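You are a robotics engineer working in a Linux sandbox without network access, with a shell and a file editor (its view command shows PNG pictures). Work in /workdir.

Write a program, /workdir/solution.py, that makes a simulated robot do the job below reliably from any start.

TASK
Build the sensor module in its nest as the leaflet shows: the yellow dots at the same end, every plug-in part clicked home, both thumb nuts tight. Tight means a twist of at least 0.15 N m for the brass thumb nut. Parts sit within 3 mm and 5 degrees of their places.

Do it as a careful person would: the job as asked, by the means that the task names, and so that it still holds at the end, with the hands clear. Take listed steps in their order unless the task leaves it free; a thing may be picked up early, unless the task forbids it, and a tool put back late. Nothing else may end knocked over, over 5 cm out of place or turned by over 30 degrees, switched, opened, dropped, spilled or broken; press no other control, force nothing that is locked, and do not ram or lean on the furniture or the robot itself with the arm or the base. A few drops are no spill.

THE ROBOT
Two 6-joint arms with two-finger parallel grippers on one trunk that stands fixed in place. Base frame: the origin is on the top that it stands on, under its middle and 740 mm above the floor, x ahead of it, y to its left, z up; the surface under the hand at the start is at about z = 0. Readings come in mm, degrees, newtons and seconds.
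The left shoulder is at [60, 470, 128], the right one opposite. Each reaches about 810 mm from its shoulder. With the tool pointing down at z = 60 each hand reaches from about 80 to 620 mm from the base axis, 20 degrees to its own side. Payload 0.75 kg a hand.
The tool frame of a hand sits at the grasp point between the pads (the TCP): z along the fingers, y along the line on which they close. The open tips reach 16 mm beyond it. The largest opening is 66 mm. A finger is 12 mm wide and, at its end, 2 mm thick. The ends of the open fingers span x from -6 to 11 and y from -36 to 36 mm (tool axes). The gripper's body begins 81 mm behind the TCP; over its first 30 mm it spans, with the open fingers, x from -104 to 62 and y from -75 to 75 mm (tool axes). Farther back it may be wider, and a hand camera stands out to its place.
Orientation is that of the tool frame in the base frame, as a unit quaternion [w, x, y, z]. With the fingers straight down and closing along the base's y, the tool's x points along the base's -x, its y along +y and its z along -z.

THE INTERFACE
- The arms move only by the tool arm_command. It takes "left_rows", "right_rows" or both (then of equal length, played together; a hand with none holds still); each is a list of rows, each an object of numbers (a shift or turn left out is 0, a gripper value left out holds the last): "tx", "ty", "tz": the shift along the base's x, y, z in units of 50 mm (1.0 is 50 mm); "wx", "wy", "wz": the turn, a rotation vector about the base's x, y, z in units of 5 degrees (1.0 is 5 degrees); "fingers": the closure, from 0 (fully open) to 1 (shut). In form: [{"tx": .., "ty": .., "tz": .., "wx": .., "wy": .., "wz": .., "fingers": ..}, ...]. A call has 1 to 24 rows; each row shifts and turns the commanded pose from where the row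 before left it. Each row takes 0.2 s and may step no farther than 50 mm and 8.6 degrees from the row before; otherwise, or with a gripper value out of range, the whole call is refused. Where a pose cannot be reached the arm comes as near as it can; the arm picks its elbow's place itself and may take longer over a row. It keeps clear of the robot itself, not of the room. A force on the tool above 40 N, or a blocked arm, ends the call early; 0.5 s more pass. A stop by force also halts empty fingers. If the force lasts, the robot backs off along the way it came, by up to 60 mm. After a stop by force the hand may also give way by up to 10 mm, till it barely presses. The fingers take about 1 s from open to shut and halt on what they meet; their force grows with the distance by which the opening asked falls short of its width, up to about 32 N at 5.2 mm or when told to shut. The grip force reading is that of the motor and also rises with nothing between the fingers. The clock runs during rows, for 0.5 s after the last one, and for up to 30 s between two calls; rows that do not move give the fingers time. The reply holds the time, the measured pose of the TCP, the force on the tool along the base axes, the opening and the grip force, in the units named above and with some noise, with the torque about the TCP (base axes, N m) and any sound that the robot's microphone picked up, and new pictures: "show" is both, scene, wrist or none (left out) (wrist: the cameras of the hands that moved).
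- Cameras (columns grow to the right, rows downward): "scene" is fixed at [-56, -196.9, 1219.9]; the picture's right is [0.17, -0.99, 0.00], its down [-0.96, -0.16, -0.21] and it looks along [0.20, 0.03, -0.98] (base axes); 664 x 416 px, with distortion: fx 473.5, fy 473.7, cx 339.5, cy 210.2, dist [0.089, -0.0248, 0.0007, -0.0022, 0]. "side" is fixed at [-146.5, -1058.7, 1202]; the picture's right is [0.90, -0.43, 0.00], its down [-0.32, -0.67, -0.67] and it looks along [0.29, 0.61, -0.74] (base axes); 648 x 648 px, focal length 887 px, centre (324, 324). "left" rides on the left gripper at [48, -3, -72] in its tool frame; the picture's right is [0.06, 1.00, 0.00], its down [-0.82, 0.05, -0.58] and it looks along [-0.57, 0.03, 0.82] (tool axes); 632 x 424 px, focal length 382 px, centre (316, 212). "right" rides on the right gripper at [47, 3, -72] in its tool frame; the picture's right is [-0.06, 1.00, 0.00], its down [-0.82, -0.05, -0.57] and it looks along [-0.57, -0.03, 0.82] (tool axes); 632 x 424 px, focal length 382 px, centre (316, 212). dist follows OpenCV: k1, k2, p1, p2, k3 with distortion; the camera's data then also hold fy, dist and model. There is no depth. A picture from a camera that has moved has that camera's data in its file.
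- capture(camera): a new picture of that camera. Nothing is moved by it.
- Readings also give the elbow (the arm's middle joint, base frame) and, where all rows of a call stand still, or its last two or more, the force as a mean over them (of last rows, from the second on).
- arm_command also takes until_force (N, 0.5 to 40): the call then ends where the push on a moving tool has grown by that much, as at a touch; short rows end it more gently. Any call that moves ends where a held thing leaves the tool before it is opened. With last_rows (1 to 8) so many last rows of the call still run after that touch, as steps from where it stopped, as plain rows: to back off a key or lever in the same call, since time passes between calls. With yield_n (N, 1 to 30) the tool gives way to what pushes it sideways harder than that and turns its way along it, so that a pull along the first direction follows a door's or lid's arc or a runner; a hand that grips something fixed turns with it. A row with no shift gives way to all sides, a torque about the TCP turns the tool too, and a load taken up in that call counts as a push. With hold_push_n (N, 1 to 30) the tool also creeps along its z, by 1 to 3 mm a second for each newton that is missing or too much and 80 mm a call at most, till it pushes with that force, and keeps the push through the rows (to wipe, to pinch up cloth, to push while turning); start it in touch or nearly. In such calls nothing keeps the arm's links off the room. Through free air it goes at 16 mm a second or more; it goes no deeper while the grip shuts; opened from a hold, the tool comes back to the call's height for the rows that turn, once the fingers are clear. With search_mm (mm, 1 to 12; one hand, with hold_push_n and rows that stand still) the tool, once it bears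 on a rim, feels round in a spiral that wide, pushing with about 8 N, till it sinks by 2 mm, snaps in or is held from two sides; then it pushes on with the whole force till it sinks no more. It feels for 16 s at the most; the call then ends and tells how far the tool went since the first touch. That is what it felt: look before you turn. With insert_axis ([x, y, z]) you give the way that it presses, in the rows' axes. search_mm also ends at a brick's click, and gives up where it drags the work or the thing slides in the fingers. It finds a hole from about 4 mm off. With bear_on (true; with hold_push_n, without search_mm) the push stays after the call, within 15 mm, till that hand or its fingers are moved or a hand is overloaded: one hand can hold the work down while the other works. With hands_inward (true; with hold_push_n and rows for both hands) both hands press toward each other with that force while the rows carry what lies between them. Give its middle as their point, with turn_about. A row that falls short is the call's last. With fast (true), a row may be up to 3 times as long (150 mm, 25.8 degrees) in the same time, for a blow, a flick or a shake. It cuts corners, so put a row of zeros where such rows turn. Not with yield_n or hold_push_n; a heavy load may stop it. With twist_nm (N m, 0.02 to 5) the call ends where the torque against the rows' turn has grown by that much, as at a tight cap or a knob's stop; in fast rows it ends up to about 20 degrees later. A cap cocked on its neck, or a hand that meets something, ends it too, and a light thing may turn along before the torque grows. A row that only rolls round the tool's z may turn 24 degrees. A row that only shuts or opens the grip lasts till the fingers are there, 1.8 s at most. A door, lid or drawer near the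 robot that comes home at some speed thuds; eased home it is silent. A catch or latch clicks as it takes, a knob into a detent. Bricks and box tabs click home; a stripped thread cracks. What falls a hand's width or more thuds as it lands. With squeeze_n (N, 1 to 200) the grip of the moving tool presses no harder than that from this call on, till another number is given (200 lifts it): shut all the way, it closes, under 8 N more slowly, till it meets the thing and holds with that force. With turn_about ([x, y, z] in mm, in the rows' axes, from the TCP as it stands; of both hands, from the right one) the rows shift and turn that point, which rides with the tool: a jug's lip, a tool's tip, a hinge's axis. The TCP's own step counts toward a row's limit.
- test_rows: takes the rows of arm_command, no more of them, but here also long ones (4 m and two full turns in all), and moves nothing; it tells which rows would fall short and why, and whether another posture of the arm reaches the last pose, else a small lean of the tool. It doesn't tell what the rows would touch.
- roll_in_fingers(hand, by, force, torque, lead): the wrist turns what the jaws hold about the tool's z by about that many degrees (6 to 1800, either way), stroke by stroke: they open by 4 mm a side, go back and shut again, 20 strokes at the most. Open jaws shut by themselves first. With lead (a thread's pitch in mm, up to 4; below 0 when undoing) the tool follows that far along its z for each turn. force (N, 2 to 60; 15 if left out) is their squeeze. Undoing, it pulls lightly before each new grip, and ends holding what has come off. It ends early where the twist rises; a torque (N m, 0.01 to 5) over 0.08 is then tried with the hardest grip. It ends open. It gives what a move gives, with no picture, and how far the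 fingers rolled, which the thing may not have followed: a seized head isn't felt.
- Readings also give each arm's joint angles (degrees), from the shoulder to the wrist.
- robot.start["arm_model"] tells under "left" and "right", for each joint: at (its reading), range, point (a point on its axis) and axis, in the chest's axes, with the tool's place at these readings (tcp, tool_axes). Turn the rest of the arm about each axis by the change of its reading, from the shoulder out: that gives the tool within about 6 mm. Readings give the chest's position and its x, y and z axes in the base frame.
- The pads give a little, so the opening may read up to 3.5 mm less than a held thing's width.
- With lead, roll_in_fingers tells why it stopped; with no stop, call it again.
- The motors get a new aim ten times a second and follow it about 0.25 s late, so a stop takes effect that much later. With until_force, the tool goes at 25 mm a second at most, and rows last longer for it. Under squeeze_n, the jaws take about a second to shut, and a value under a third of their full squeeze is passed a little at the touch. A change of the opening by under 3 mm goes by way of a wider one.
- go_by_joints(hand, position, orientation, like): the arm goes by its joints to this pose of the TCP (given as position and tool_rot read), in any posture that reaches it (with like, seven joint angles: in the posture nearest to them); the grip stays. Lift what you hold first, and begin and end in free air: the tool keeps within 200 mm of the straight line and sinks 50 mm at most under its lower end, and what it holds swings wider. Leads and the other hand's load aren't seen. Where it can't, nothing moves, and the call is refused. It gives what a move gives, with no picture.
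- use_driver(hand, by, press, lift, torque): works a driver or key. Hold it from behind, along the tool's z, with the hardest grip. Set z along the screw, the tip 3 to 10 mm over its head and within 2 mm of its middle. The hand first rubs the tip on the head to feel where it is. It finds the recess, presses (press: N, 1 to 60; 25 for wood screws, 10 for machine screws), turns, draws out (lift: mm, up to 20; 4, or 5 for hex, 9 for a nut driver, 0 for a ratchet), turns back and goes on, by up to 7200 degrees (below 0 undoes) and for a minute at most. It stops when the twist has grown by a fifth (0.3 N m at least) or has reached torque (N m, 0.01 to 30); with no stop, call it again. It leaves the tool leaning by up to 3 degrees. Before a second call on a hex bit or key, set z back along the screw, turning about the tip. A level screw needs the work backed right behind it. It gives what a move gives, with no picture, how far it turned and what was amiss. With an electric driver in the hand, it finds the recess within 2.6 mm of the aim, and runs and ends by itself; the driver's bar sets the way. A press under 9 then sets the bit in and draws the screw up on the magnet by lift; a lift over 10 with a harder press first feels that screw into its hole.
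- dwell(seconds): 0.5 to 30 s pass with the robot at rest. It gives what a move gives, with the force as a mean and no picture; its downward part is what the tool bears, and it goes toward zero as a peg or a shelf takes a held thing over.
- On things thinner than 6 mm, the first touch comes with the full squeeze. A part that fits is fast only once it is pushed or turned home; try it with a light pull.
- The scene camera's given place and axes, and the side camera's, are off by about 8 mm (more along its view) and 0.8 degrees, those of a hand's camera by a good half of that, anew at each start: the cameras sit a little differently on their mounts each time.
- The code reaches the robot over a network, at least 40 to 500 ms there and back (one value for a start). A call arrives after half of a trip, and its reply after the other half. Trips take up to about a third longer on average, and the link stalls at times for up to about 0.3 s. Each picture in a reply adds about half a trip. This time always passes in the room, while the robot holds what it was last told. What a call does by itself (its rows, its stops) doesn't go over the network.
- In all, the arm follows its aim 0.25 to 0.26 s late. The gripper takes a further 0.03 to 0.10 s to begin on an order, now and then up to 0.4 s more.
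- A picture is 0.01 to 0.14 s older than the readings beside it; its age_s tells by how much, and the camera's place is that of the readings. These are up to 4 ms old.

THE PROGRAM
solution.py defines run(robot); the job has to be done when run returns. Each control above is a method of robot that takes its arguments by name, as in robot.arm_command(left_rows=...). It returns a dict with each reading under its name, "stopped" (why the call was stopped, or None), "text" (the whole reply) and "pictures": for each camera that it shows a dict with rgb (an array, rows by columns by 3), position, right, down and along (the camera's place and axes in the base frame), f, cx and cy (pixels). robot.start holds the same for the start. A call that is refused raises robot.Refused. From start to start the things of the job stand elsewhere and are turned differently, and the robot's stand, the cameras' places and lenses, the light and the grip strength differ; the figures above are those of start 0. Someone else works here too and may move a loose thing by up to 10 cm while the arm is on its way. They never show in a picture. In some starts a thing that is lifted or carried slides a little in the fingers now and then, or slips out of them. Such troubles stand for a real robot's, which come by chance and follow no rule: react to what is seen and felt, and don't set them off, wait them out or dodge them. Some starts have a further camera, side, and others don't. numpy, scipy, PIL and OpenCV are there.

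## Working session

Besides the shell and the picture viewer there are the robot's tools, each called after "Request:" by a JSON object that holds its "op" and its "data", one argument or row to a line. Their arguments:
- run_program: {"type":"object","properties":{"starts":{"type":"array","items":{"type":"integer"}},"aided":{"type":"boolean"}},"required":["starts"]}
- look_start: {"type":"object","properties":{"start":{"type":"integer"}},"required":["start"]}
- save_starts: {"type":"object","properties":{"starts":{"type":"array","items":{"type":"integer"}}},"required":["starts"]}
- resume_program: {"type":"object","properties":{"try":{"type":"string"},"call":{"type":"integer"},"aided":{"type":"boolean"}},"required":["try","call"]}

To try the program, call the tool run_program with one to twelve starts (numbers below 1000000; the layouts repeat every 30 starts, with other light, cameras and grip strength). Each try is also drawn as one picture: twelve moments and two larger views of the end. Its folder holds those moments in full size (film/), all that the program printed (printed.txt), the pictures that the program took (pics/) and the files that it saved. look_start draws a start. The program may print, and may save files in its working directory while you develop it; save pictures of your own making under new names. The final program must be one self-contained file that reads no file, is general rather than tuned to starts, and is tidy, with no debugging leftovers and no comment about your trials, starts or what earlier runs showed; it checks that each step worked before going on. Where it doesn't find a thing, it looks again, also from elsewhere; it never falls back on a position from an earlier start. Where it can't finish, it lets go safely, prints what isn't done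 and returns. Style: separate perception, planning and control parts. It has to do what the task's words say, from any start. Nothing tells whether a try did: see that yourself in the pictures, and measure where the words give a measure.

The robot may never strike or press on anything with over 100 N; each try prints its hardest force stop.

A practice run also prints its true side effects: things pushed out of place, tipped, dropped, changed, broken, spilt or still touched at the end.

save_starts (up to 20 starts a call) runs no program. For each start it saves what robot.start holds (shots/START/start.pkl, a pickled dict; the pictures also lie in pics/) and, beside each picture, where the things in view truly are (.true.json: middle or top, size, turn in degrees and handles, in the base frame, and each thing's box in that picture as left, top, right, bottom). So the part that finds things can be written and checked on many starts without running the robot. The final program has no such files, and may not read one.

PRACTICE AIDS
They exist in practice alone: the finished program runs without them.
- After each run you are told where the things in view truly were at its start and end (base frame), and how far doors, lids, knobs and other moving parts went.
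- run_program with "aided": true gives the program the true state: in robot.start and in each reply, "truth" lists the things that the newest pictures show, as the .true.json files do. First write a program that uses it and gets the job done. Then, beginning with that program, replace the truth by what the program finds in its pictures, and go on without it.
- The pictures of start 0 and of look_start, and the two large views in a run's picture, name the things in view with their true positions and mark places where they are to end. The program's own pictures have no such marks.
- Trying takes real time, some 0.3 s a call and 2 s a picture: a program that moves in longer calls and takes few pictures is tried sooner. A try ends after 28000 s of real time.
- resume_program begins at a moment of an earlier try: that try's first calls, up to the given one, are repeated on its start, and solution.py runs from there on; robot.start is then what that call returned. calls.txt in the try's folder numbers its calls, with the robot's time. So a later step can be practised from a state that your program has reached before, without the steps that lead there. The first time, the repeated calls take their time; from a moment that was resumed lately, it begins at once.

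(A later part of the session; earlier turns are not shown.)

```bash
cd /workdir && cat src/d2_clearance.py src/d3_grasps.py
```

```text
# =============================================================================
# Planning: room for the hand
# =============================================================================

def face_points(a, b, c, gap):
    """A grid of points on the parallelogram with the corner a and its neighbours b and c."""
    a, b, c = np.array([a, b, c], float)
    u, v = (np.linspace(0, 1, int(norm(end - a) / gap) + 2) for end in (b, c))
    return (a + u[:, None, None] * (b - a) + v[:, None] * (c - a)).reshape(-1, 3)


PASSING_HEIGHT = 105.0
BODY_POINTS = np.concatenate([
    face_points((-104, -32, -86), (-104, 32, -86), (-30, -32, -84), 15),
    face_points((-104, -32, -110), (-104, 32, -110), (-100, -32, -135), 20),
    face_points((-30, -76, -81), (-30, 76, -81), (36, -76, -81), 20),
    face_points((61, -18, -62), (61, 18, -62), (34, -18, -81), 12),
    face_points((70, -18, -78), (70, 18, -78), (60, -18, -108), 14),
    face_points((-45, -45, -200), (-45, 45, -200), (45, -45, -200), 45)])
CORE_POINTS = np.array(list(itertools.product((-15, 15), (-46, -23, 0, 23, 46), (-39, -115))))


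@functools.lru_cache(maxsize=None)
def finger_points(width, opening):
    """Points on the fingers in all places between two openings, in the tool frame."""
    points = []
    for side, back in itertools.product((1, -1), (0, 3, 7, 12, 18, 26, 36, 50, 66)):
        inner, outer = finger_corners(width, side, back), finger_corners(opening, side, back)
        points.append(face_points(inner[0], inner[2], outer[1], 3.5 + back / 6))
    return np.concatenate(points)


class Terrain:
    """How high things stand over each square millimetre, as they are and widened by some margins."""

    MARGINS = (0, 2, 4, 7, 11, 16)
    TALL = 255

    def __init__(self, things, unknown=None):
        heights = np.zeros((AREA_HIGH - AREA_LOW).astype(int), np.uint8)
        hulls = [apply(thing.frame, hull) for thing in things for hull in thing.solid.hulls]
        for hull in sorted(hulls, key=lambda hull: hull[:, 2].max()):
            corners = np.round(4 * (hull[:, :2] - AREA_LOW)[:, ::-1]).astype(np.int32)
            cv2.fillConvexPoly(heights, cv2.convexHull(corners), round(min(hull[:, 2].max(), self.TALL)), shift=2)
        if unknown is not None:
            heights = np.maximum(heights, cv2.resize(unknown, heights.shape[::-1], interpolation=cv2.INTER_NEAREST))
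        layers = [heights]
        for more in np.diff(self.MARGINS):
            layers.append(cv2.dilate(layers[-1], cv2.getStructuringElement(cv2.MORPH_ELLIPSE, (2 * more + 1,) * 2)))
        self.layers = np.array(layers)

    def heights(self, points):
        """The heights under points, one row for each margin."""
        cells = (points[:, :2] - AREA_LOW + 0.5).astype(int).clip(0, np.array(self.layers.shape[1:]) - 1)
        heights = self.layers[:, cells[:, 0], cells[:, 1]].astype(float)
        heights[heights == self.TALL] = np.inf
        return heights

    def margin(self, points):
        """The widest margin by which all the points clear everything; below zero if they don't."""
        clear = int((self.heights(points) <= points[:, 2]).all(1).sum())
        return self.MARGINS[clear - 1] if clear else -1

    def room(self, tool, width, opening):
        """The margin that the hand has at a pose."""
        body = self.margin(apply(tool, BODY_POINTS) - 6 * Z) - 4
        return min(self.margin(apply(tool, finger_points(width, opening))), 2 * body)


def arm_points(kinematics, joints, carried):
    """Points on the underside of the forearm, the hand and what it carries."""
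    elbow, wrist, _, tool = kinematics.chain(joints)
    fingers = finger_points(OPEN, OPEN)[::6]
    return np.vstack([np.linspace(elbow, wrist, 10) - 40 * Z, apply(tool, np.vstack([BODY_POINTS, fingers, carried]))])


def leeway(kinematics, joints, terrain, carried):
    """The margin that the arm and its load have in a posture."""
    load = apply(kinematics.forward(joints), carried) - kinematics.shoulder
    if (np.hypot(load[:, 0], load[:, 1]) < 105).any():
        return -1
    return terrain.margin(arm_points(kinematics, joints, carried) - 10 * Z)


def own_room(kinematics, tool):
    """About how far the gripper's body is from meeting the arm's own base."""
    points = apply(tool, CORE_POINTS) - kinematics.shoulder
    return np.hypot(points[:, 0], points[:, 1]).min() - 126


def drawn_back(kinematics, joints, radius, height):
    """A posture with the same waist and roll, but with the hand upright, high and no farther out than `radius`."""
    reach = np.clip(norm((kinematics.forward(joints)[:3, 3] - kinematics.shoulder)[:2]), min(radius, 300), radius)
    posture = kinematics.solve(pose(kinematics.shoulder * [1, 1, 0] + [reach, 0, height], tool_down()))
    posture[[0, 5]] = joints[[0, 5]]
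    return posture


def route(kinematics, begin, end, terrain, carried):
    """A path of joint angles between two raised postures that keeps clear of everything: straight, drawn back or round the front."""
    @functools.lru_cache(maxsize=None)
    def margin(first, last):
        count = int(np.abs(np.subtract(last, first)) @ [0.5, 0.5, 0.5, 0.2, 0.2, 0.2]) + 2
        return min(leeway(kinematics, joints, terrain, carried) for joints in np.linspace(first, last, count + 1)[1:])

    def paths():
        yield [end]
        for radius, height in ((480, 180), (380, 200), (300, 230), (220, 280)):
            first, last = (drawn_back(kinematics, joints, radius, height) for joints in (begin, end))
            yield from ([last, end], [first, end], [first, last, end])
            for roll in (begin[5], end[5], -90.0, 90.0):
                yield [first, np.r_[first[:5], roll], np.r_[last[:5], roll], last, end]
        for angle in (12, 24):
            first, last = (np.r_[joints[0] - np.clip(joints[0], -angle, angle), joints[1:]] for joints in (begin, end))
            yield from ([last, end], [first, end], [first, last, end])

    most = min(leeway(kinematics, joints, terrain, carried) for joints in (begin, end))
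    for needed in (min(most, 11), min(most, 2)):
        for path in paths():
            if all(margin(tuple(a), tuple(b)) >= max(needed, 0) for a, b in zip([begin, *path], path)):
                return path
    raise Setback("there is no free way for the hand")


def overhead(kinematics, tool, carried, least=0.0):
    """A posture above a pose: so high that the fingers and their load pass over the module, if that can be reached."""
    lowest = apply(tool, np.vstack([finger_points(OPEN, OPEN), carried]))[:, 2].min()
    for lift in np.linspace(max(PASSING_HEIGHT - lowest, least), 0, 12):
        joints = kinematics.solve(shifted(tool, Z * lift), reserve=0.3 * (lift > 0))
        if joints is not None:
            return joints
    raise Setback(f"{tool[:3, 3].round()} is out of reach")


def viewpoint(arm, target, distance, terrain, spin=None, azimuth=None, carried=np.zeros((0, 3))):
    """A posture from which the hand's camera looks steeply at a place, or None.

    `spin` is the roll that the wrist should have, `azimuth` the direction in which the camera should look.
    """
    kinematics, options = arm.kinematics, []
    sight = unit([-0.4, 0, 1])
    bearing = heading(target - kinematics.shoulder)
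    for roll, lean in itertools.product(range(-150, 180, 30), range(-30, 60, 10)):
        rotation = tool_down(bearing, lean) @ turn(Z * roll)
        tool = pose(target - rotation @ (arm.mount[:3, 3] + distance * sight), rotation)
        slant, joints = angle_between(rotation @ sight, -Z), kinematics.solve(tool)
        if joints is not None and slant < 42:
            cost = (abs(slant - 24) / 10) ** 2 + abs(lean) / 30
            cost += np.abs(joints - arm.joints)[3:].max() / 60 if spin is None else abs(roll - spin) / 20
            cost += 0 if azimuth is None else abs(wrapped(heading(rotation @ sight) - azimuth)) / 15
            options.append((cost, joints))
    for _, joints in sorted(options, key=lambda option: option[0]):
        if terrain.margin(arm_points(kinematics, joints, carried) - 20 * Z) >= 16:
            return joints
    return None
# =============================================================================
# Planning: grasps, and regrasps by way of the bench
# =============================================================================

def endwise(length):
    return [(axis, length, (0, 0, length / 2)) for axis in (Z, -Z)]


NUT_WIDTH = 24.0
FLAT = ("fuse", *CARD_COLOURS)
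# for each kind: the axis along which the fingers close, the width there and the point between the pads
GRIPS = {"board": [(axis, width, (-9.5, 0, PCB + 5.9)) for axis, width in ((Y, 29.0), (-Y, 29.0), (X, 46.6), (-X, 46.6))],
         "cover": [(Y, 57.2, (0, 0, 42))],
         "spacer": [(Y, 12.0, (0, 0, 8.6)), *endwise(SPACER_HEIGHT)],
         "nut": [(Y, NUT_WIDTH, (0, 0, 12)), *endwise(16.0)],
         "plug": [(Y, 28.0, (0, 0, 16)), (X, 13.0, (0, 0, 16)), *endwise(23.0)],
         "relay": [(Y, 28.0, (0, 0, 21)), (X, 13.9, (0, 0, 21)), *endwise(31.0)],
         "fuse": [(Y, 26.0, (0, 0, 17)), (X, 8.7, (0, 0, 17)), *endwise(25.0)],
         **{kind: [(Y, 27.7, (0, 0, 22)), (X, 6.7, (0, 0, 25)), *endwise(31.0)] for kind in CARD_COLOURS}}
ANGLES = np.array([base + more for base in (0, 90, 180, 270) for more in (-48, -30, -20, -10, 0, 10, 20, 30, -42, -36, 36)])
# by how much the fingers may open beyond a part's width, and the cost of that; they have less room between sockets
SPARES, SPARES_BETWEEN_SOCKETS = ((14, 0.0), (7, 0.8)), ((5, 3.0),)
MARGIN_COST = {0: 7.0, 2: 2.5, 4: 1.0, 6: 0.7, 7: 0.4, 11: 0.1, 14: 0.0, 16: 0.0}


@dataclass
class Hold:
    """A way for an arm to hold a part that has a given pose."""
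    arm: object
    key: tuple
    tool: np.ndarray
    width: float
    opening: float
    cost: float


@functools.lru_cache(maxsize=None)
def grasps(kind):
    """All poses of the tool in a part's frame, each with its name and the width that it grips."""
    found = []
    for (number, (axis, width, point)), angle in itertools.product(enumerate(GRIPS[kind]), ANGLES):
        along = turn(axis * angle) @ -(X if axis[2] else Z)
        rotation = np.stack([np.cross(axis, along), axis, along], 1)
        found.append(((number, angle), pose(point - rotation @ PAD, rotation), width))
    return found


def likenesses(kind, frame):
    """The poses of a part that can't be told from this one."""
    if kind == "board":
        return [frame]
    if kind not in ROUND:
        return [frame, frame @ flat_pose(0, 0, 0, 180)]
    level = frame @ flat_pose(0, 0, 0, heading(frame[2, :2]))
    frames = [level @ flat_pose(0, 0, 0, yaw) for yaw in range(0, 360, 20 if abs(frame[2, 2]) > 0.9 else 180)]
    if kind == "spacer":
        frames += [other @ pose(Z * SPACER_HEIGHT, turn(Y * 180)) for other in frames]
    return frames


def nearest_likeness(kind, goal, frame):
    """Of the poses that look like the goal, the one turned most like the frame."""
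    best = max(likenesses(kind, goal), key=lambda other: np.sum(other[:3, :3] * frame[:3, :3]))
    return best @ flat_pose(0, 0, 0, heading(frame[:3, 0] @ best[:3, :3])) if kind in ROUND else best


def pinched(kind, hold, grasp):
    """A part's pose in the tool frame after the closing fingers have centred it."""
    axis, _, point = map(np.array, GRIPS[kind][hold.key[1]])
    across = grasp[1, :3]
    face = across * ([1, 1, 0] if kind in ROUND and not axis[2] else np.abs(axis))
    return pose(apply(grasp, point) * [1, 0, 1], grasp[:3, :3] @ swing(face, across)) @ pose(-point)


def rising(tool):
    """The direction nearest to the vertical in which the open fingers can leave a part."""
    return unit(Z - tool[:3, 1] * tool[2, 1])


def assess(arm, tool, width, spares, terrain):
    """The best opening for a grasp and how awkward that grasp is, or None if it can't be made."""
    postures = []
    for height in (0, 32):
        postures.append(arm.kinematics.solve(shifted(tool, rising(tool) * height)))
        if postures[-1] is None:
            return None
    crowding, options = max(12 - own_room(arm.kinematics, tool), 0), []
    for spare, doubt in spares:
        opening = min(width + spare, OPEN)
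        room = terrain.room(tool, width, opening)
        if room >= 0:
            options.append((MARGIN_COST[room] + doubt, opening))
        if room >= 7:
            break
    if not options or crowding > 26:
        return None
    cost, opening = min(options)
    strain = max(1 - min(map(arm.kinematics.room, postures)) / 12, 0) + max(48 - postures[0][2], 0) / 15
    return opening, cost + 2 * strain + (crowding / 5) ** 2 + (angle_between(tool[:3, 2], -Z) / 25) ** 2


def seating_cost(arm, tool, thing):
    """What makes a hold poor for putting a part in: a stretched arm, a slanting view, a nut seen from the module."""
    sight = -tool[:3, :3] @ arm.mount[:3, 3]
    turned_away = thing.kind == "nut" and (1 + unit(sight[:2]) @ thing.frame[:2, 0])
    stretch = max(50 - arm.kinematics.solve(tool)[2], 0)
    return stretch / 4 + max(angle_between(sight, -Z) - 55, 0) / 3 + turned_away


def settled(tool, width, terrain):
    """A grasp raised just so far that the fingertips stay off what the part rests on."""
    tips = apply(tool, finger_points(width, width + 7))
    tips = tips[tips[:, 2] < tips[:, 2].min() + 6]
    return shifted(tool, Z * np.clip((terrain.heights(tips)[0] + 1.0 - tips[:, 2]).max(), 0, 50))


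def holds(arms, thing, terrain, seated=False):
    """The best hold of each arm for each grasp of a part; when seated, only grasps that can put it in."""
    most_tilt = 32 if seated and thing.kind not in FLAT else 51
    best = {}
    for frame in likenesses(thing.kind, thing.frame):
        for name, grasp, width in grasps(thing.kind):
            tool = frame @ grasp
            if -tool[2, 2] < np.cos(np.radians(most_tilt)) or abs(tool[2, 1]) > 0.7 or (seated and not grasp[1, 1]):
                continue
            raised = settled(tool, width, terrain)
            lift = raised[2, 3] - tool[2, 3]
            if lift > (1.0 if seated else 6.0 if thing.kind in ROUND else 5.0):
                continue
            spares = SPARES_BETWEEN_SOCKETS if thing.kind == "board" and not grasp[1, 1] else SPARES
            for arm in arms:
                verdict, key = assess(arm, raised, width, spares, terrain), (arm.side, *name)
                if verdict:
                    cost = verdict[1] + 0.1 * lift + 2 * abs(grasp[2, 1]) + (seating_cost(arm, raised, thing) if seated else 0)
                    if key not in best or cost < best[key].cost:
                        best[key] = Hold(arm, key, raised, width, verdict[0], cost)
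    return best


def screwing_pose(arms, nut, outward):
    """An arm and the upright pose of its tool from which it can turn a seated nut both ways."""
    options = []
    for arm, yaw in itertools.product(arms, (0, 180)):
        tool = pose(nut * [1, 1, 0] + Z * (NUT_SEAT + 24.5), turn(Z * (heading(outward) + yaw)) @ turn(X * 180))
        joints = arm.kinematics.solve(tool)
        if joints is not None and abs(joints[5]) < 135:
            options.append((yaw / 180 + 2 * max(1 - arm.kinematics.room(joints) / 12, 0) + 0.5 * arms.index(arm), arm, tool))
    if not options:
        raise Setback("no hand can turn the nut")
    return min(options, key=lambda option: option[0])[1:]


def link(takes, gives):
    """The cheapest pair of holds with the same grasp: cost, hold to take and hold to give."""
    pairs = [(takes[key].cost + gives[key].cost, takes[key], gives[key]) for key in takes if key in gives]
    return min(pairs, key=lambda pair: pair[0], default=(np.inf, None, None))


@dataclass
class Move:
    """One carry of a part: how it is taken, how it is let go, and its pose then."""
    take: Hold
    give: Hold
    goal: np.ndarray
    final: bool


def plan_move(arms, kind, takes, seat, terrain, spots, straight=True):
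    """The next carry on a part's way to its seat: straight there, or to the bench for a better grasp."""
    seats = holds(arms, Thing(kind, seat), terrain, seated=True)
    cost, take, give = link(takes, seats) if straight else (np.inf, None, None)
    plans = [(cost, Move(take, give, seat, True))]
    stages = []
    turns = [entry for entry in resting_turns(kind) if entry[2] < 3]
    for level, rests in enumerate((turns[:1], turns[1:]) if kind not in LARGE else (turns[:1],)):
        if min(plan[0] for plan in plans) < 5 + 14 * level + 4 * (kind == "fuse"):
            break
        for (rotation, period, _), spot in itertools.product(rests, spots):
            for yaw in range(0, 360 if kind == "board" else period, 30):
                frame = resting(kind, turn(Z * yaw) @ rotation, *spot, 0.0)
                if terrain.heights(spanned(Thing(kind, frame)))[3].max() == 0:
                    gives = holds(arms, Thing(kind, frame), terrain)
                    stages.append((link(gives, seats)[0] + 4, gives, frame))
        useful = sorted(stages, key=lambda stage: stage[0])[:30]
        for rest, gives, frame in stages:
            rest = min([rest] + [link(gives, onward)[0] + 4 + later for later, onward, _ in useful])
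            cost, take, give = link(takes, gives)
            plans.append((cost + (rest if straight else min(rest, 50)), Move(take, give, frame, False)))
    for cost, move in sorted(plans, key=lambda plan: plan[0])[:12]:
        if np.isfinite(cost) and passable(move, kind, terrain):
            return move
    raise Setback(f"no grasp brings the {kind} to its place")


def passable(move, kind, terrain):
    """Whether there is a free way for a carry."""
    kinematics, load = move.take.arm.kinematics, apply(inverse(move.give.tool), spanned(Thing(kind, move.goal)))
    with contextlib.suppress(Setback):
        return bool(route(kinematics, *(overhead(kinematics, hold.tool, load) for hold in (move.take, move.give)), terrain, load))
    return False


def spanned(thing):
    """Points all over a thing's underside."""
    low, high = thing.solid.low, thing.solid.high
    return np.vstack([thing.corners, apply(thing.frame, face_points(low, [high[0], *low[1:]], [low[0], high[1], low[2]], 8))])


def free_spots(bench, terrain, count=4):
    """Bare places on the bench, with the most room around them, that lie apart from each other."""
    step = int(Mosaic.CELL)
    bare = ndimage.binary_closing(bench.bare, np.ones((3, 3))) & (terrain.layers[0, ::step, ::step] == 0)
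    room = ndimage.distance_transform_edt(bare) * step
    places = np.stack(np.indices(room.shape), -1) * step + AREA_LOW
    reaches = np.array([np.linalg.norm(places - shoulder[:2], axis=2) for shoulder in bench.shoulders])
    room[(reaches.min(0) < 250) | (reaches.min(0) > 540) | (places[..., 0] < 60) | (places[..., 0] > 480)] = 0
    spots = []
    for number in range(count):
        liking = np.minimum(room, 70) - 0.02 * np.abs(reaches.min(0) - 380)
        liking -= 0.5 * (reaches.max(0) - 560).clip(0) if number < 2 else 0.1 * (reaches[0] - 480).clip(0)
        cell = np.unravel_index(np.where(room > 28, liking, -np.inf).argmax(), room.shape)
        if room[cell] > 28:
            spots.append(places[cell])
            room[np.linalg.norm(places - places[cell], axis=2) < 110] = 0
    return spots


@dataclass
class Seat:
    """Where a part belongs: its pose on the thing that takes it, and how far above that they first meet.

    For a nut it also counts the strokes made so far, and how often its twist has stopped the hand.
    """
    kind: str
    on: str
    frame: np.ndarray
    entry: float
    strokes: int = 0
    stops: int = 0


def leaflet_steps():
    """The seats in the leaflet's order; of two like parts, the one that is harder to get at comes first."""
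    sockets = {kind: [Seat(kind, "board", pose((x, 0, SOCKET_TOP - NOSE)), NOSE) for other, x, *_ in SOCKETS if other == kind]
               for kind, *_ in SOCKETS}
    return [*(Seat("spacer", "housing", pose((x, y, HOUSING_TOP)), POST_TOP - HOUSING_TOP) for x, y in POSTS),
            Seat("board", "housing", pose(Z * (HOUSING_TOP + SPACER_HEIGHT)), POST_TOP - HOUSING_TOP - SPACER_HEIGHT),
            *(sockets[kind][0] for kind in (*CARD_COLOURS, "relay")), *sockets["fuse"][::-1], *sockets["plug"],
            Seat("cover", "housing", pose(Z * HOUSING_TOP), STUD_TOP - HOUSING_TOP),
            *(Seat("nut", "module", flat_pose(x, 0, THREAD_TOP, 180 * (x < 0)), STUD_TOP - THREAD_TOP) for x in STUDS)]
```

```bash
cd /workdir && cat src/f1_look.py src/d1_kinematics.py dev/exp_w.py
```

```text
# =============================================================================
# Control: moving over the bench and looking at it
# =============================================================================

NOTHING = np.zeros((0, 3))
# the camera's distance from the waist, its bearing (outward is positive), its height and the tool's lean
PARKED = (210, 25, 380, -10)
SWEEP = ((150, 40, 380, -16), (250, 22, 385, -12), (250, -8, 385, -12), (150, -22, 380, -16),
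         (270, -38, 380, -12), (290, -66, 375, -12), (150, -85, 380, -16))


def stance(arm, radius, bearing, height, lean):
    shoulder = arm.kinematics.shoulder
    bearing *= np.sign(shoulder[1])
    rotation = tool_down(bearing, lean)
    eye = shoulder * [1, 1, 0] + radius * turn(Z * bearing)[:, 0] + height * Z
    return arm.solve(pose(eye - rotation @ arm.given_mount[:3, 3], rotation))


class Mover:
    """Leads one arm at a time over the bench while the other waits out of the way."""

    def __init__(self, robot):
        self.robot = robot
        self.arms = [Arm(robot, side) for side in ("left", "right")]
        self.bench = Bench(self.arms)
        self.active = None

    def terrain(self, *without):
        return Terrain(self.bench.without(*without), self.bench.clutter)

    def use(self, arm):
        """Makes this the working arm."""
        if self.active is not None and self.active is not arm:
            self.fly(self.active, stance(self.active, *PARKED))
        self.active = arm

    def fly(self, arm, joints, then=(), terrain=None, carried=NOTHING, **options):
        """Lifts the hand and takes it by a free way to a raised posture, and on from there."""
        if arm.command is None:
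            arm.anchor()
        raised = overhead(arm.kinematics, arm.tool, carried)
        path = [raised] * 2 if arm.kinematics.forward(raised)[2, 3] > arm.tool[2, 3] + 3 else []
        path += route(arm.kinematics, raised, joints, terrain or self.terrain(), carried)
        arm.travel(path + list(then), **options)

    def hover(self, arm, tool, carried=NOTHING, **options):
        """Brings the hand down to a pose from straight above it."""
        self.use(arm)
        above = overhead(arm.kinematics, tool, carried, 15.0)
        self.fly(arm, above, [above, arm.solve(tool)], carried=carried, **options)

    def look_at(self, target, distance, arms=None, **wishes):
        """A picture of a place by the first of the arms that can look at it, or None."""
        terrain = self.terrain()
        arms = arms or sorted(self.arms, key=lambda arm: norm(target - arm.kinematics.shoulder) - 120 * (arm is self.active))
        for arm in arms:
            joints = viewpoint(arm, np.asarray(target, float), distance, terrain, **wishes)
            if joints is not None:
                self.use(arm)
                self.fly(arm, joints, terrain=terrain, opening=OPEN, rest=1, look=True)
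                return arm.shot()
        return None

    def sweep(self, arm, more=0):
        """Pictures of an arm's side of the bench from high above."""
        shots = []
        self.use(arm)
        self.fly(arm, stance(arm, *PARKED), opening=OPEN)
        for radius, bearing, height, lean in SWEEP:
            arm.travel([stance(arm, radius, bearing + more, height, lean)], rest=1, look=True)
            shots.append(arm.shot())
        return shots

    def find_nest(self):
        """Sweeps the bench till the nest shows; returns all pictures, the nest's fit and the picture that gave it."""
        shots = []
        for more in (0, 12, -12):
            for arm in self.arms:
                shots += self.sweep(arm, more)
                calibrate_camera(arm, shots[-len(SWEEP):])
            views = [shot.view() for shot in shots]
            fit, view = find_large("nest", views)
            if fit.support > 0.3:
                return shots, fit, shots[views.index(view)]
        raise LookupError("the nest isn't to be seen")

    def survey(self):
        """Gets to know the cameras, the joints' zeros and where everything lies."""
        for arm in self.arms:
            arm.anchor()
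            arm.travel([stance(arm, *PARKED)])
        shots, fit, shot = self.find_nest()
        calibration = Calibration(self.arms)
        calibration.add(shot, fit)
        calibration.solve()
        self.calibrate(calibration, shots)
        views = [shot.view() for shot in shots]
        for kind in ("tray", "board", "cover"):
            self.bench.note_large(kind, views)
        self.bench.note_ground(views)
        self.bench.note_parts(views)

    def calibrate(self, calibration, shots):
        """Adds views of the nest, with the wrists turned this way and that."""
        def take_in(shot):
            view, nest = shot.view(), Thing("nest", calibration.nest)
            if angle_between(view.eye - nest.middle, Z) < 48 and coverage(view, nest) > 0.5:
                fit = locate(view, nest, reach=90)
                if fit.support > 0.45:
                    calibration.add(shot, fit)
                    calibration.solve()

        for shot in shots:
            take_in(shot)
        for arm in self.arms[::-1]:
            near_end = np.sign((arm.kinematics.shoulder - calibration.nest[:3, 3]) @ calibration.nest[:3, 0])
            for along, distance, spin in ((40, 330, 0), (0, 300, 90), (50, 290, -90)):
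                shot = self.look_at(apply(calibration.nest, (near_end * along, 0, 20)), distance, [arm], spin=spin)
                if shot is not None:
                    take_in(shot)
                    shots.append(shot)
        for arm in self.arms:
            arm.kinematics.limits += arm.offsets[:, None]
        self.bench.fixtures.append(Thing("plate", calibration.nest))
        self.bench.built.append(Thing("housing", calibration.nest))

    def inspect(self, thing):
        """Looks at a loose thing from near by; returns it as it is found there, or None."""
        shot = self.look_at(thing.middle, 330 if thing.kind in LARGE else 230)
        self.bench.loose.remove(thing)
        if shot is None:
            return None
        view = shot.view()
        if thing.kind in LARGE:
            fit = locate(view, thing, self.bench.things, 40, (8, 8, 5, 4, 4, 5) if thing.kind == "board" else RESTING)
            self.bench.loose += [thing.at(fit.frame)] if fit.support > 0.35 else []
        for other in self.bench.large:
            if other.kind in ("tray", "mast") and other.distance(thing.middle)[0] < 40:
                fit = fit_thing(view, other, (4, 4, 0.3, 0.1, 0.1, 2), self.bench.things, reaches=(16, 8, 4))
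                other.frame = levelled(fit.frame) if fit.support > 0.3 else other.frame
        self.bench.note_parts([view])
        same = [other for other in self.bench.of_kind(thing.kind) if norm(other.middle - thing.middle) < 25]
        if not same and thing.kind not in LARGE and not any(other.distance(thing.middle)[0] < 3 for other in self.bench.loose):
            fit = fit_thing(view, thing, LEANING, self.bench.things)
            same = [thing.at(fit.frame)] if fit.support > 0.45 else []
            self.bench.loose += same
        if same and thing.kind not in LARGE:
            self.bench.note_clutter(view, thing.middle)
        return min(same, key=lambda other: norm(other.middle - thing.middle), default=None)

    def look_around(self, kind, place):
        """Looks for a thing that has left a place; tells whether one more of its kind is known now."""
        known, views = len(self.bench.of_kind(kind)), []
        for spin in (0, 90, -90):
            shot = self.look_at(place * [1, 1, 0], 390, spin=spin)
            if shot is not None:
                views.append(shot.view())
                if kind in LARGE:
                    self.bench.note_large(kind, views)
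                self.bench.note_parts(views[-1:])
            if len(self.bench.of_kind(kind)) > known:
                return True
        return False

    def look_everywhere(self, more):
        """Forgets the loose things and finds them anew, also close to the arms' bases and the mast."""
        views = []
        for arm in sorted(self.arms, key=lambda arm: arm is not self.active):
            base = arm.kinematics.shoulder * [1, 1, 0]
            nooks = [base * [1, 0.15, 0], *(base + 120 * turn(Z * (bearing + more))[:, 0] for bearing in (-70, 0, 70))]
            shots = self.sweep(arm, more) + [self.look_at(nook, 330, [arm]) for nook in nooks]
            views += [shot.view() for shot in shots if shot is not None]
        self.bench.loose = self.bench.of_kind("tray")
        for kind in ("tray", "board", "cover"):
            if self.bench.built_in(kind) is None:
                self.bench.note_large(kind, views)
        self.bench.note_parts(views)

    def find(self, kind, awkward=()):
        """A loose thing of a kind, freshly seen from near by; those at awkward places are left for last."""
        def reluctance(thing):
            return thing.doubt + min(thing.seen_from, 1000) / 2000 + sum(norm(thing.middle - place) < 15 for place in awkward)

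        for more in (8, -8, None):
            for _ in range(6):
                if not self.bench.of_kind(kind):
                    break
                thing = min(self.bench.of_kind(kind), key=reluctance)
                found = self.inspect(thing)
                if found is not None:
                    return found
                self.look_around(kind, thing.middle)
            if more is not None:
                self.look_everywhere(more)
        raise LookupError(f"no {kind} is to be seen")
# =============================================================================
# Planning: the arm's kinematics
# =============================================================================

JOINTS = [0, 1, 3, 4, 5, 6]


class Kinematics:
    """One arm as its motors read it: waist, shoulder, elbow and a roll-pitch-roll wrist."""

    RESERVE = np.array([[2, -2], [2, -2], [22, -2], [2, -2], [8, -2], [2, -2]])

    def __init__(self, start, side):
        model = start["arm_model"][side]
        points = np.array(model["point"])[JOINTS]
        at = np.array(model["at"])[JOINTS]
        way = float(np.sign(model["axis"][0][2]))
        self.signs = np.array([way, 1, 1, way, 1, way])
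        self.shoulder = points[1] + np.round(start["chest position"])
        upper = points[2] - points[1]
        self.upper = norm(upper)
        self.crank = float(np.degrees(np.arcsin(
            upper @ turn(Z * way * at[0])[:, 0] / self.upper))) - at[1]
        self.fore = norm(points[4] - points[2])
        self.hand = norm(np.array(model["tcp"]) - points[4])
        self.limits = np.array(model["range"])[JOINTS] + [1.0, -1.0]
        self.limits[2] = 11.0, 156.0
        self.limits[4, 0] = 6.0

    def chain(self, joints):
        """The elbow's and the wrist's place, the joints' axes and the tool's pose."""
        q = np.asarray(joints) * self.signs
        waist = turn(Z * q[0])
        elbow = self.shoulder + self.upper * (waist @ turn(Y * (q[1] + self.crank))[:, 2])
        fore = waist @ turn(Y * (q[1] + q[2]))
        wrist = elbow + self.fore * fore[:, 2]
        rolled = fore @ turn(Z * q[3])
        rotation = rolled @ turn(Y * q[4]) @ turn(Z * q[5])
        axes = np.array([Z, waist[:, 1], waist[:, 1], fore[:, 2], rolled[:, 1], rotation[:, 2]])
        tool = pose(wrist + self.hand * rotation[:, 2], rotation)
        return elbow, wrist, axes * self.signs[:, None], tool

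    def forward(self, joints):
        return self.chain(joints)[3]

    def jacobian(self, joints):
        """The tool's shift (mm) and turn (degrees) for a degree at each joint."""
        elbow, wrist, axes, tool = self.chain(joints)
        levers = tool[:3, 3] - np.array([self.shoulder, self.shoulder, elbow, wrist, wrist, wrist])
        return np.vstack([np.radians(np.cross(axes, levers)).T, axes.T])

    def solve(self, tool, reserve=1.0):
        """The elbow-up joint angles for a pose, or None; plans keep a reserve to the joints' limits."""
        wrist = tool[:3, 3] - self.hand * tool[:3, 2] - self.shoulder
        cosine = (wrist @ wrist - self.upper ** 2 - self.fore ** 2) / (2 * self.upper * self.fore)
        if abs(cosine) > 1:
            return None
        bend = np.arccos(cosine)
        lean = np.arctan2(np.hypot(wrist[0], wrist[1]), wrist[2]) - np.arctan2(
            self.fore * np.sin(bend), self.upper + self.fore * cosine)
        waist = heading(wrist)
        rest = (turn(Z * waist) @ turn(Y * np.degrees(lean + bend))).T @ tool[:3, :3]
        joints = self.signs * [
            waist, np.degrees(lean) - self.crank, np.degrees(bend) + self.crank,
            heading(rest[:, 2]), angle_between(rest[:, 2], Z), heading([-rest[2, 0], rest[2, 1]])]
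        return joints if self.room(joints, reserve) >= 0 else None

    def room(self, joints, reserve=1.0):
        """How far the nearest joint is from its limit; with the shoulder leaning back, the elbow may fold less."""
        low, high = (self.limits + reserve * self.RESERVE).T
        high[2] -= min(max(-26 - joints[1], 0), 8)
        return float(min((joints - low).min(), (high - joints).min()))

    def weight(self, joints):
        """The torque (N m) that the links' weight puts on each joint."""
        elbow, wrist, axes, tool = self.chain(joints)
        pivots = np.array([self.shoulder, self.shoulder, elbow, wrist, wrist, wrist])
        links = ((0.3 * self.shoulder + 0.7 * elbow, 7.7, 2), ((elbow + wrist) / 2, 7.2, 4),
                 (wrist + tool[:3, :3] @ [-5, 0, 75], 7.4, 6))
        torques = np.zeros(6)
        for centre, load, count in links:
            levers = (centre - pivots[:count]) / 1000
            torques[:count] += load * (axes[:count, 1] * levers[:, 0] - axes[:count, 0] * levers[:, 1])
        return torques
def run(robot):
    S=int(os.getcwd().split('start')[-1]);m=Job(Tap(robot));JOB[0]=m;m.survey()
    t=m.inspect(min(m.bench.of_kind('spacer'),key=lambda t:norm(t.middle-[239,208,16])));arm=m.arms[0]
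    V=S//30
    def report(tag):
        T=m.robot.last.get('truth',[]);print(V,tag,arm.tool[:3,3].round(1),'w',arm.width,[(x['name'][:3],x['centre'],x['tilt'],x['yaw']) for x in T if norm(np.array(x['centre'][:2])-[240,190])<45])
    yaw={0:0,1:0,2:90,3:0}[V]
    tool=pose(t.middle*[1,1,0]+Z*(8+8.6),tool_down(-90+yaw))@pose(-PAD)@pose(-Z*2)
    m.hover(arm,shifted(tool,Z*25),opening=26,rest=1,look=True)
    f=refit(arm.shot().view(),t,m.bench.without(t));tool=shifted(tool,(t.at(f.frame).middle-t.middle)*[1,1,0]);c=t.at(f.frame).middle
    m.reach(arm,shifted(tool,Z*15));m.reach(arm,tool);arm.grip(0.0,look=True);report('closed')
    def about(axis,a,h): return shifted(pose(c-5*Z,turn(axis*a))@pose(-(c-5*Z))@tool,Z*h)
    try:
        if V==0:
            for k,(a,h) in enumerate(((45,2),(-45,4),(45,6),(-45,8),(0,10))):
                arm.send([arm.aim(arm.solve(about(Z,a,h)),0)],rest=1,look=True);report(f'twist {a} {h}')
        if V in(1,2):
            ax=tool[:3,0]
            for k,(a,h) in enumerate(((12,2),(-12,3),(24,5),(-24,7),(0,10))):
                arm.send([arm.aim(arm.solve(about(ax,a,h)),0)],rest=1,look=True);report(f'rock {a} {h}')
        if V==3:
            R=m.arms[1];tray=m.bench.of_kind('tray')[0];p=apply(tray.frame,(-15,-18,8));p=min((apply(tray.frame,(x,y,8)) for x in(-20,30) for y in(-24,)),key=lambda p:-norm(p-c));print('press at',p,tray.frame[:3,3],heading(tray.frame[:3,0]))
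            T=pose(p,tool_down(90,35))@pose(-Z*16)
            m.fly(R,overhead(R.kinematics,T,NOTHING,15.),[R.solve(shifted(T,Z*10))],opening=0)
            R.trace([(shifted(T,-Z*1),2),(shifted(T,-Z*1),12),(shifted(T,-Z*1),20)]);print('R',R.tool[:3,3],T[:3,3])
            for F in (4,8,12,18):
                arm.trace([(shifted(tool,Z*2),-F)]*2,look=True);report(f'pull {F}')
        arm.travel([arm.solve(shifted(tool,Z*18))],stride=6,rest=1,look=True);report('lift')
    except Setback as e: print(e)
```

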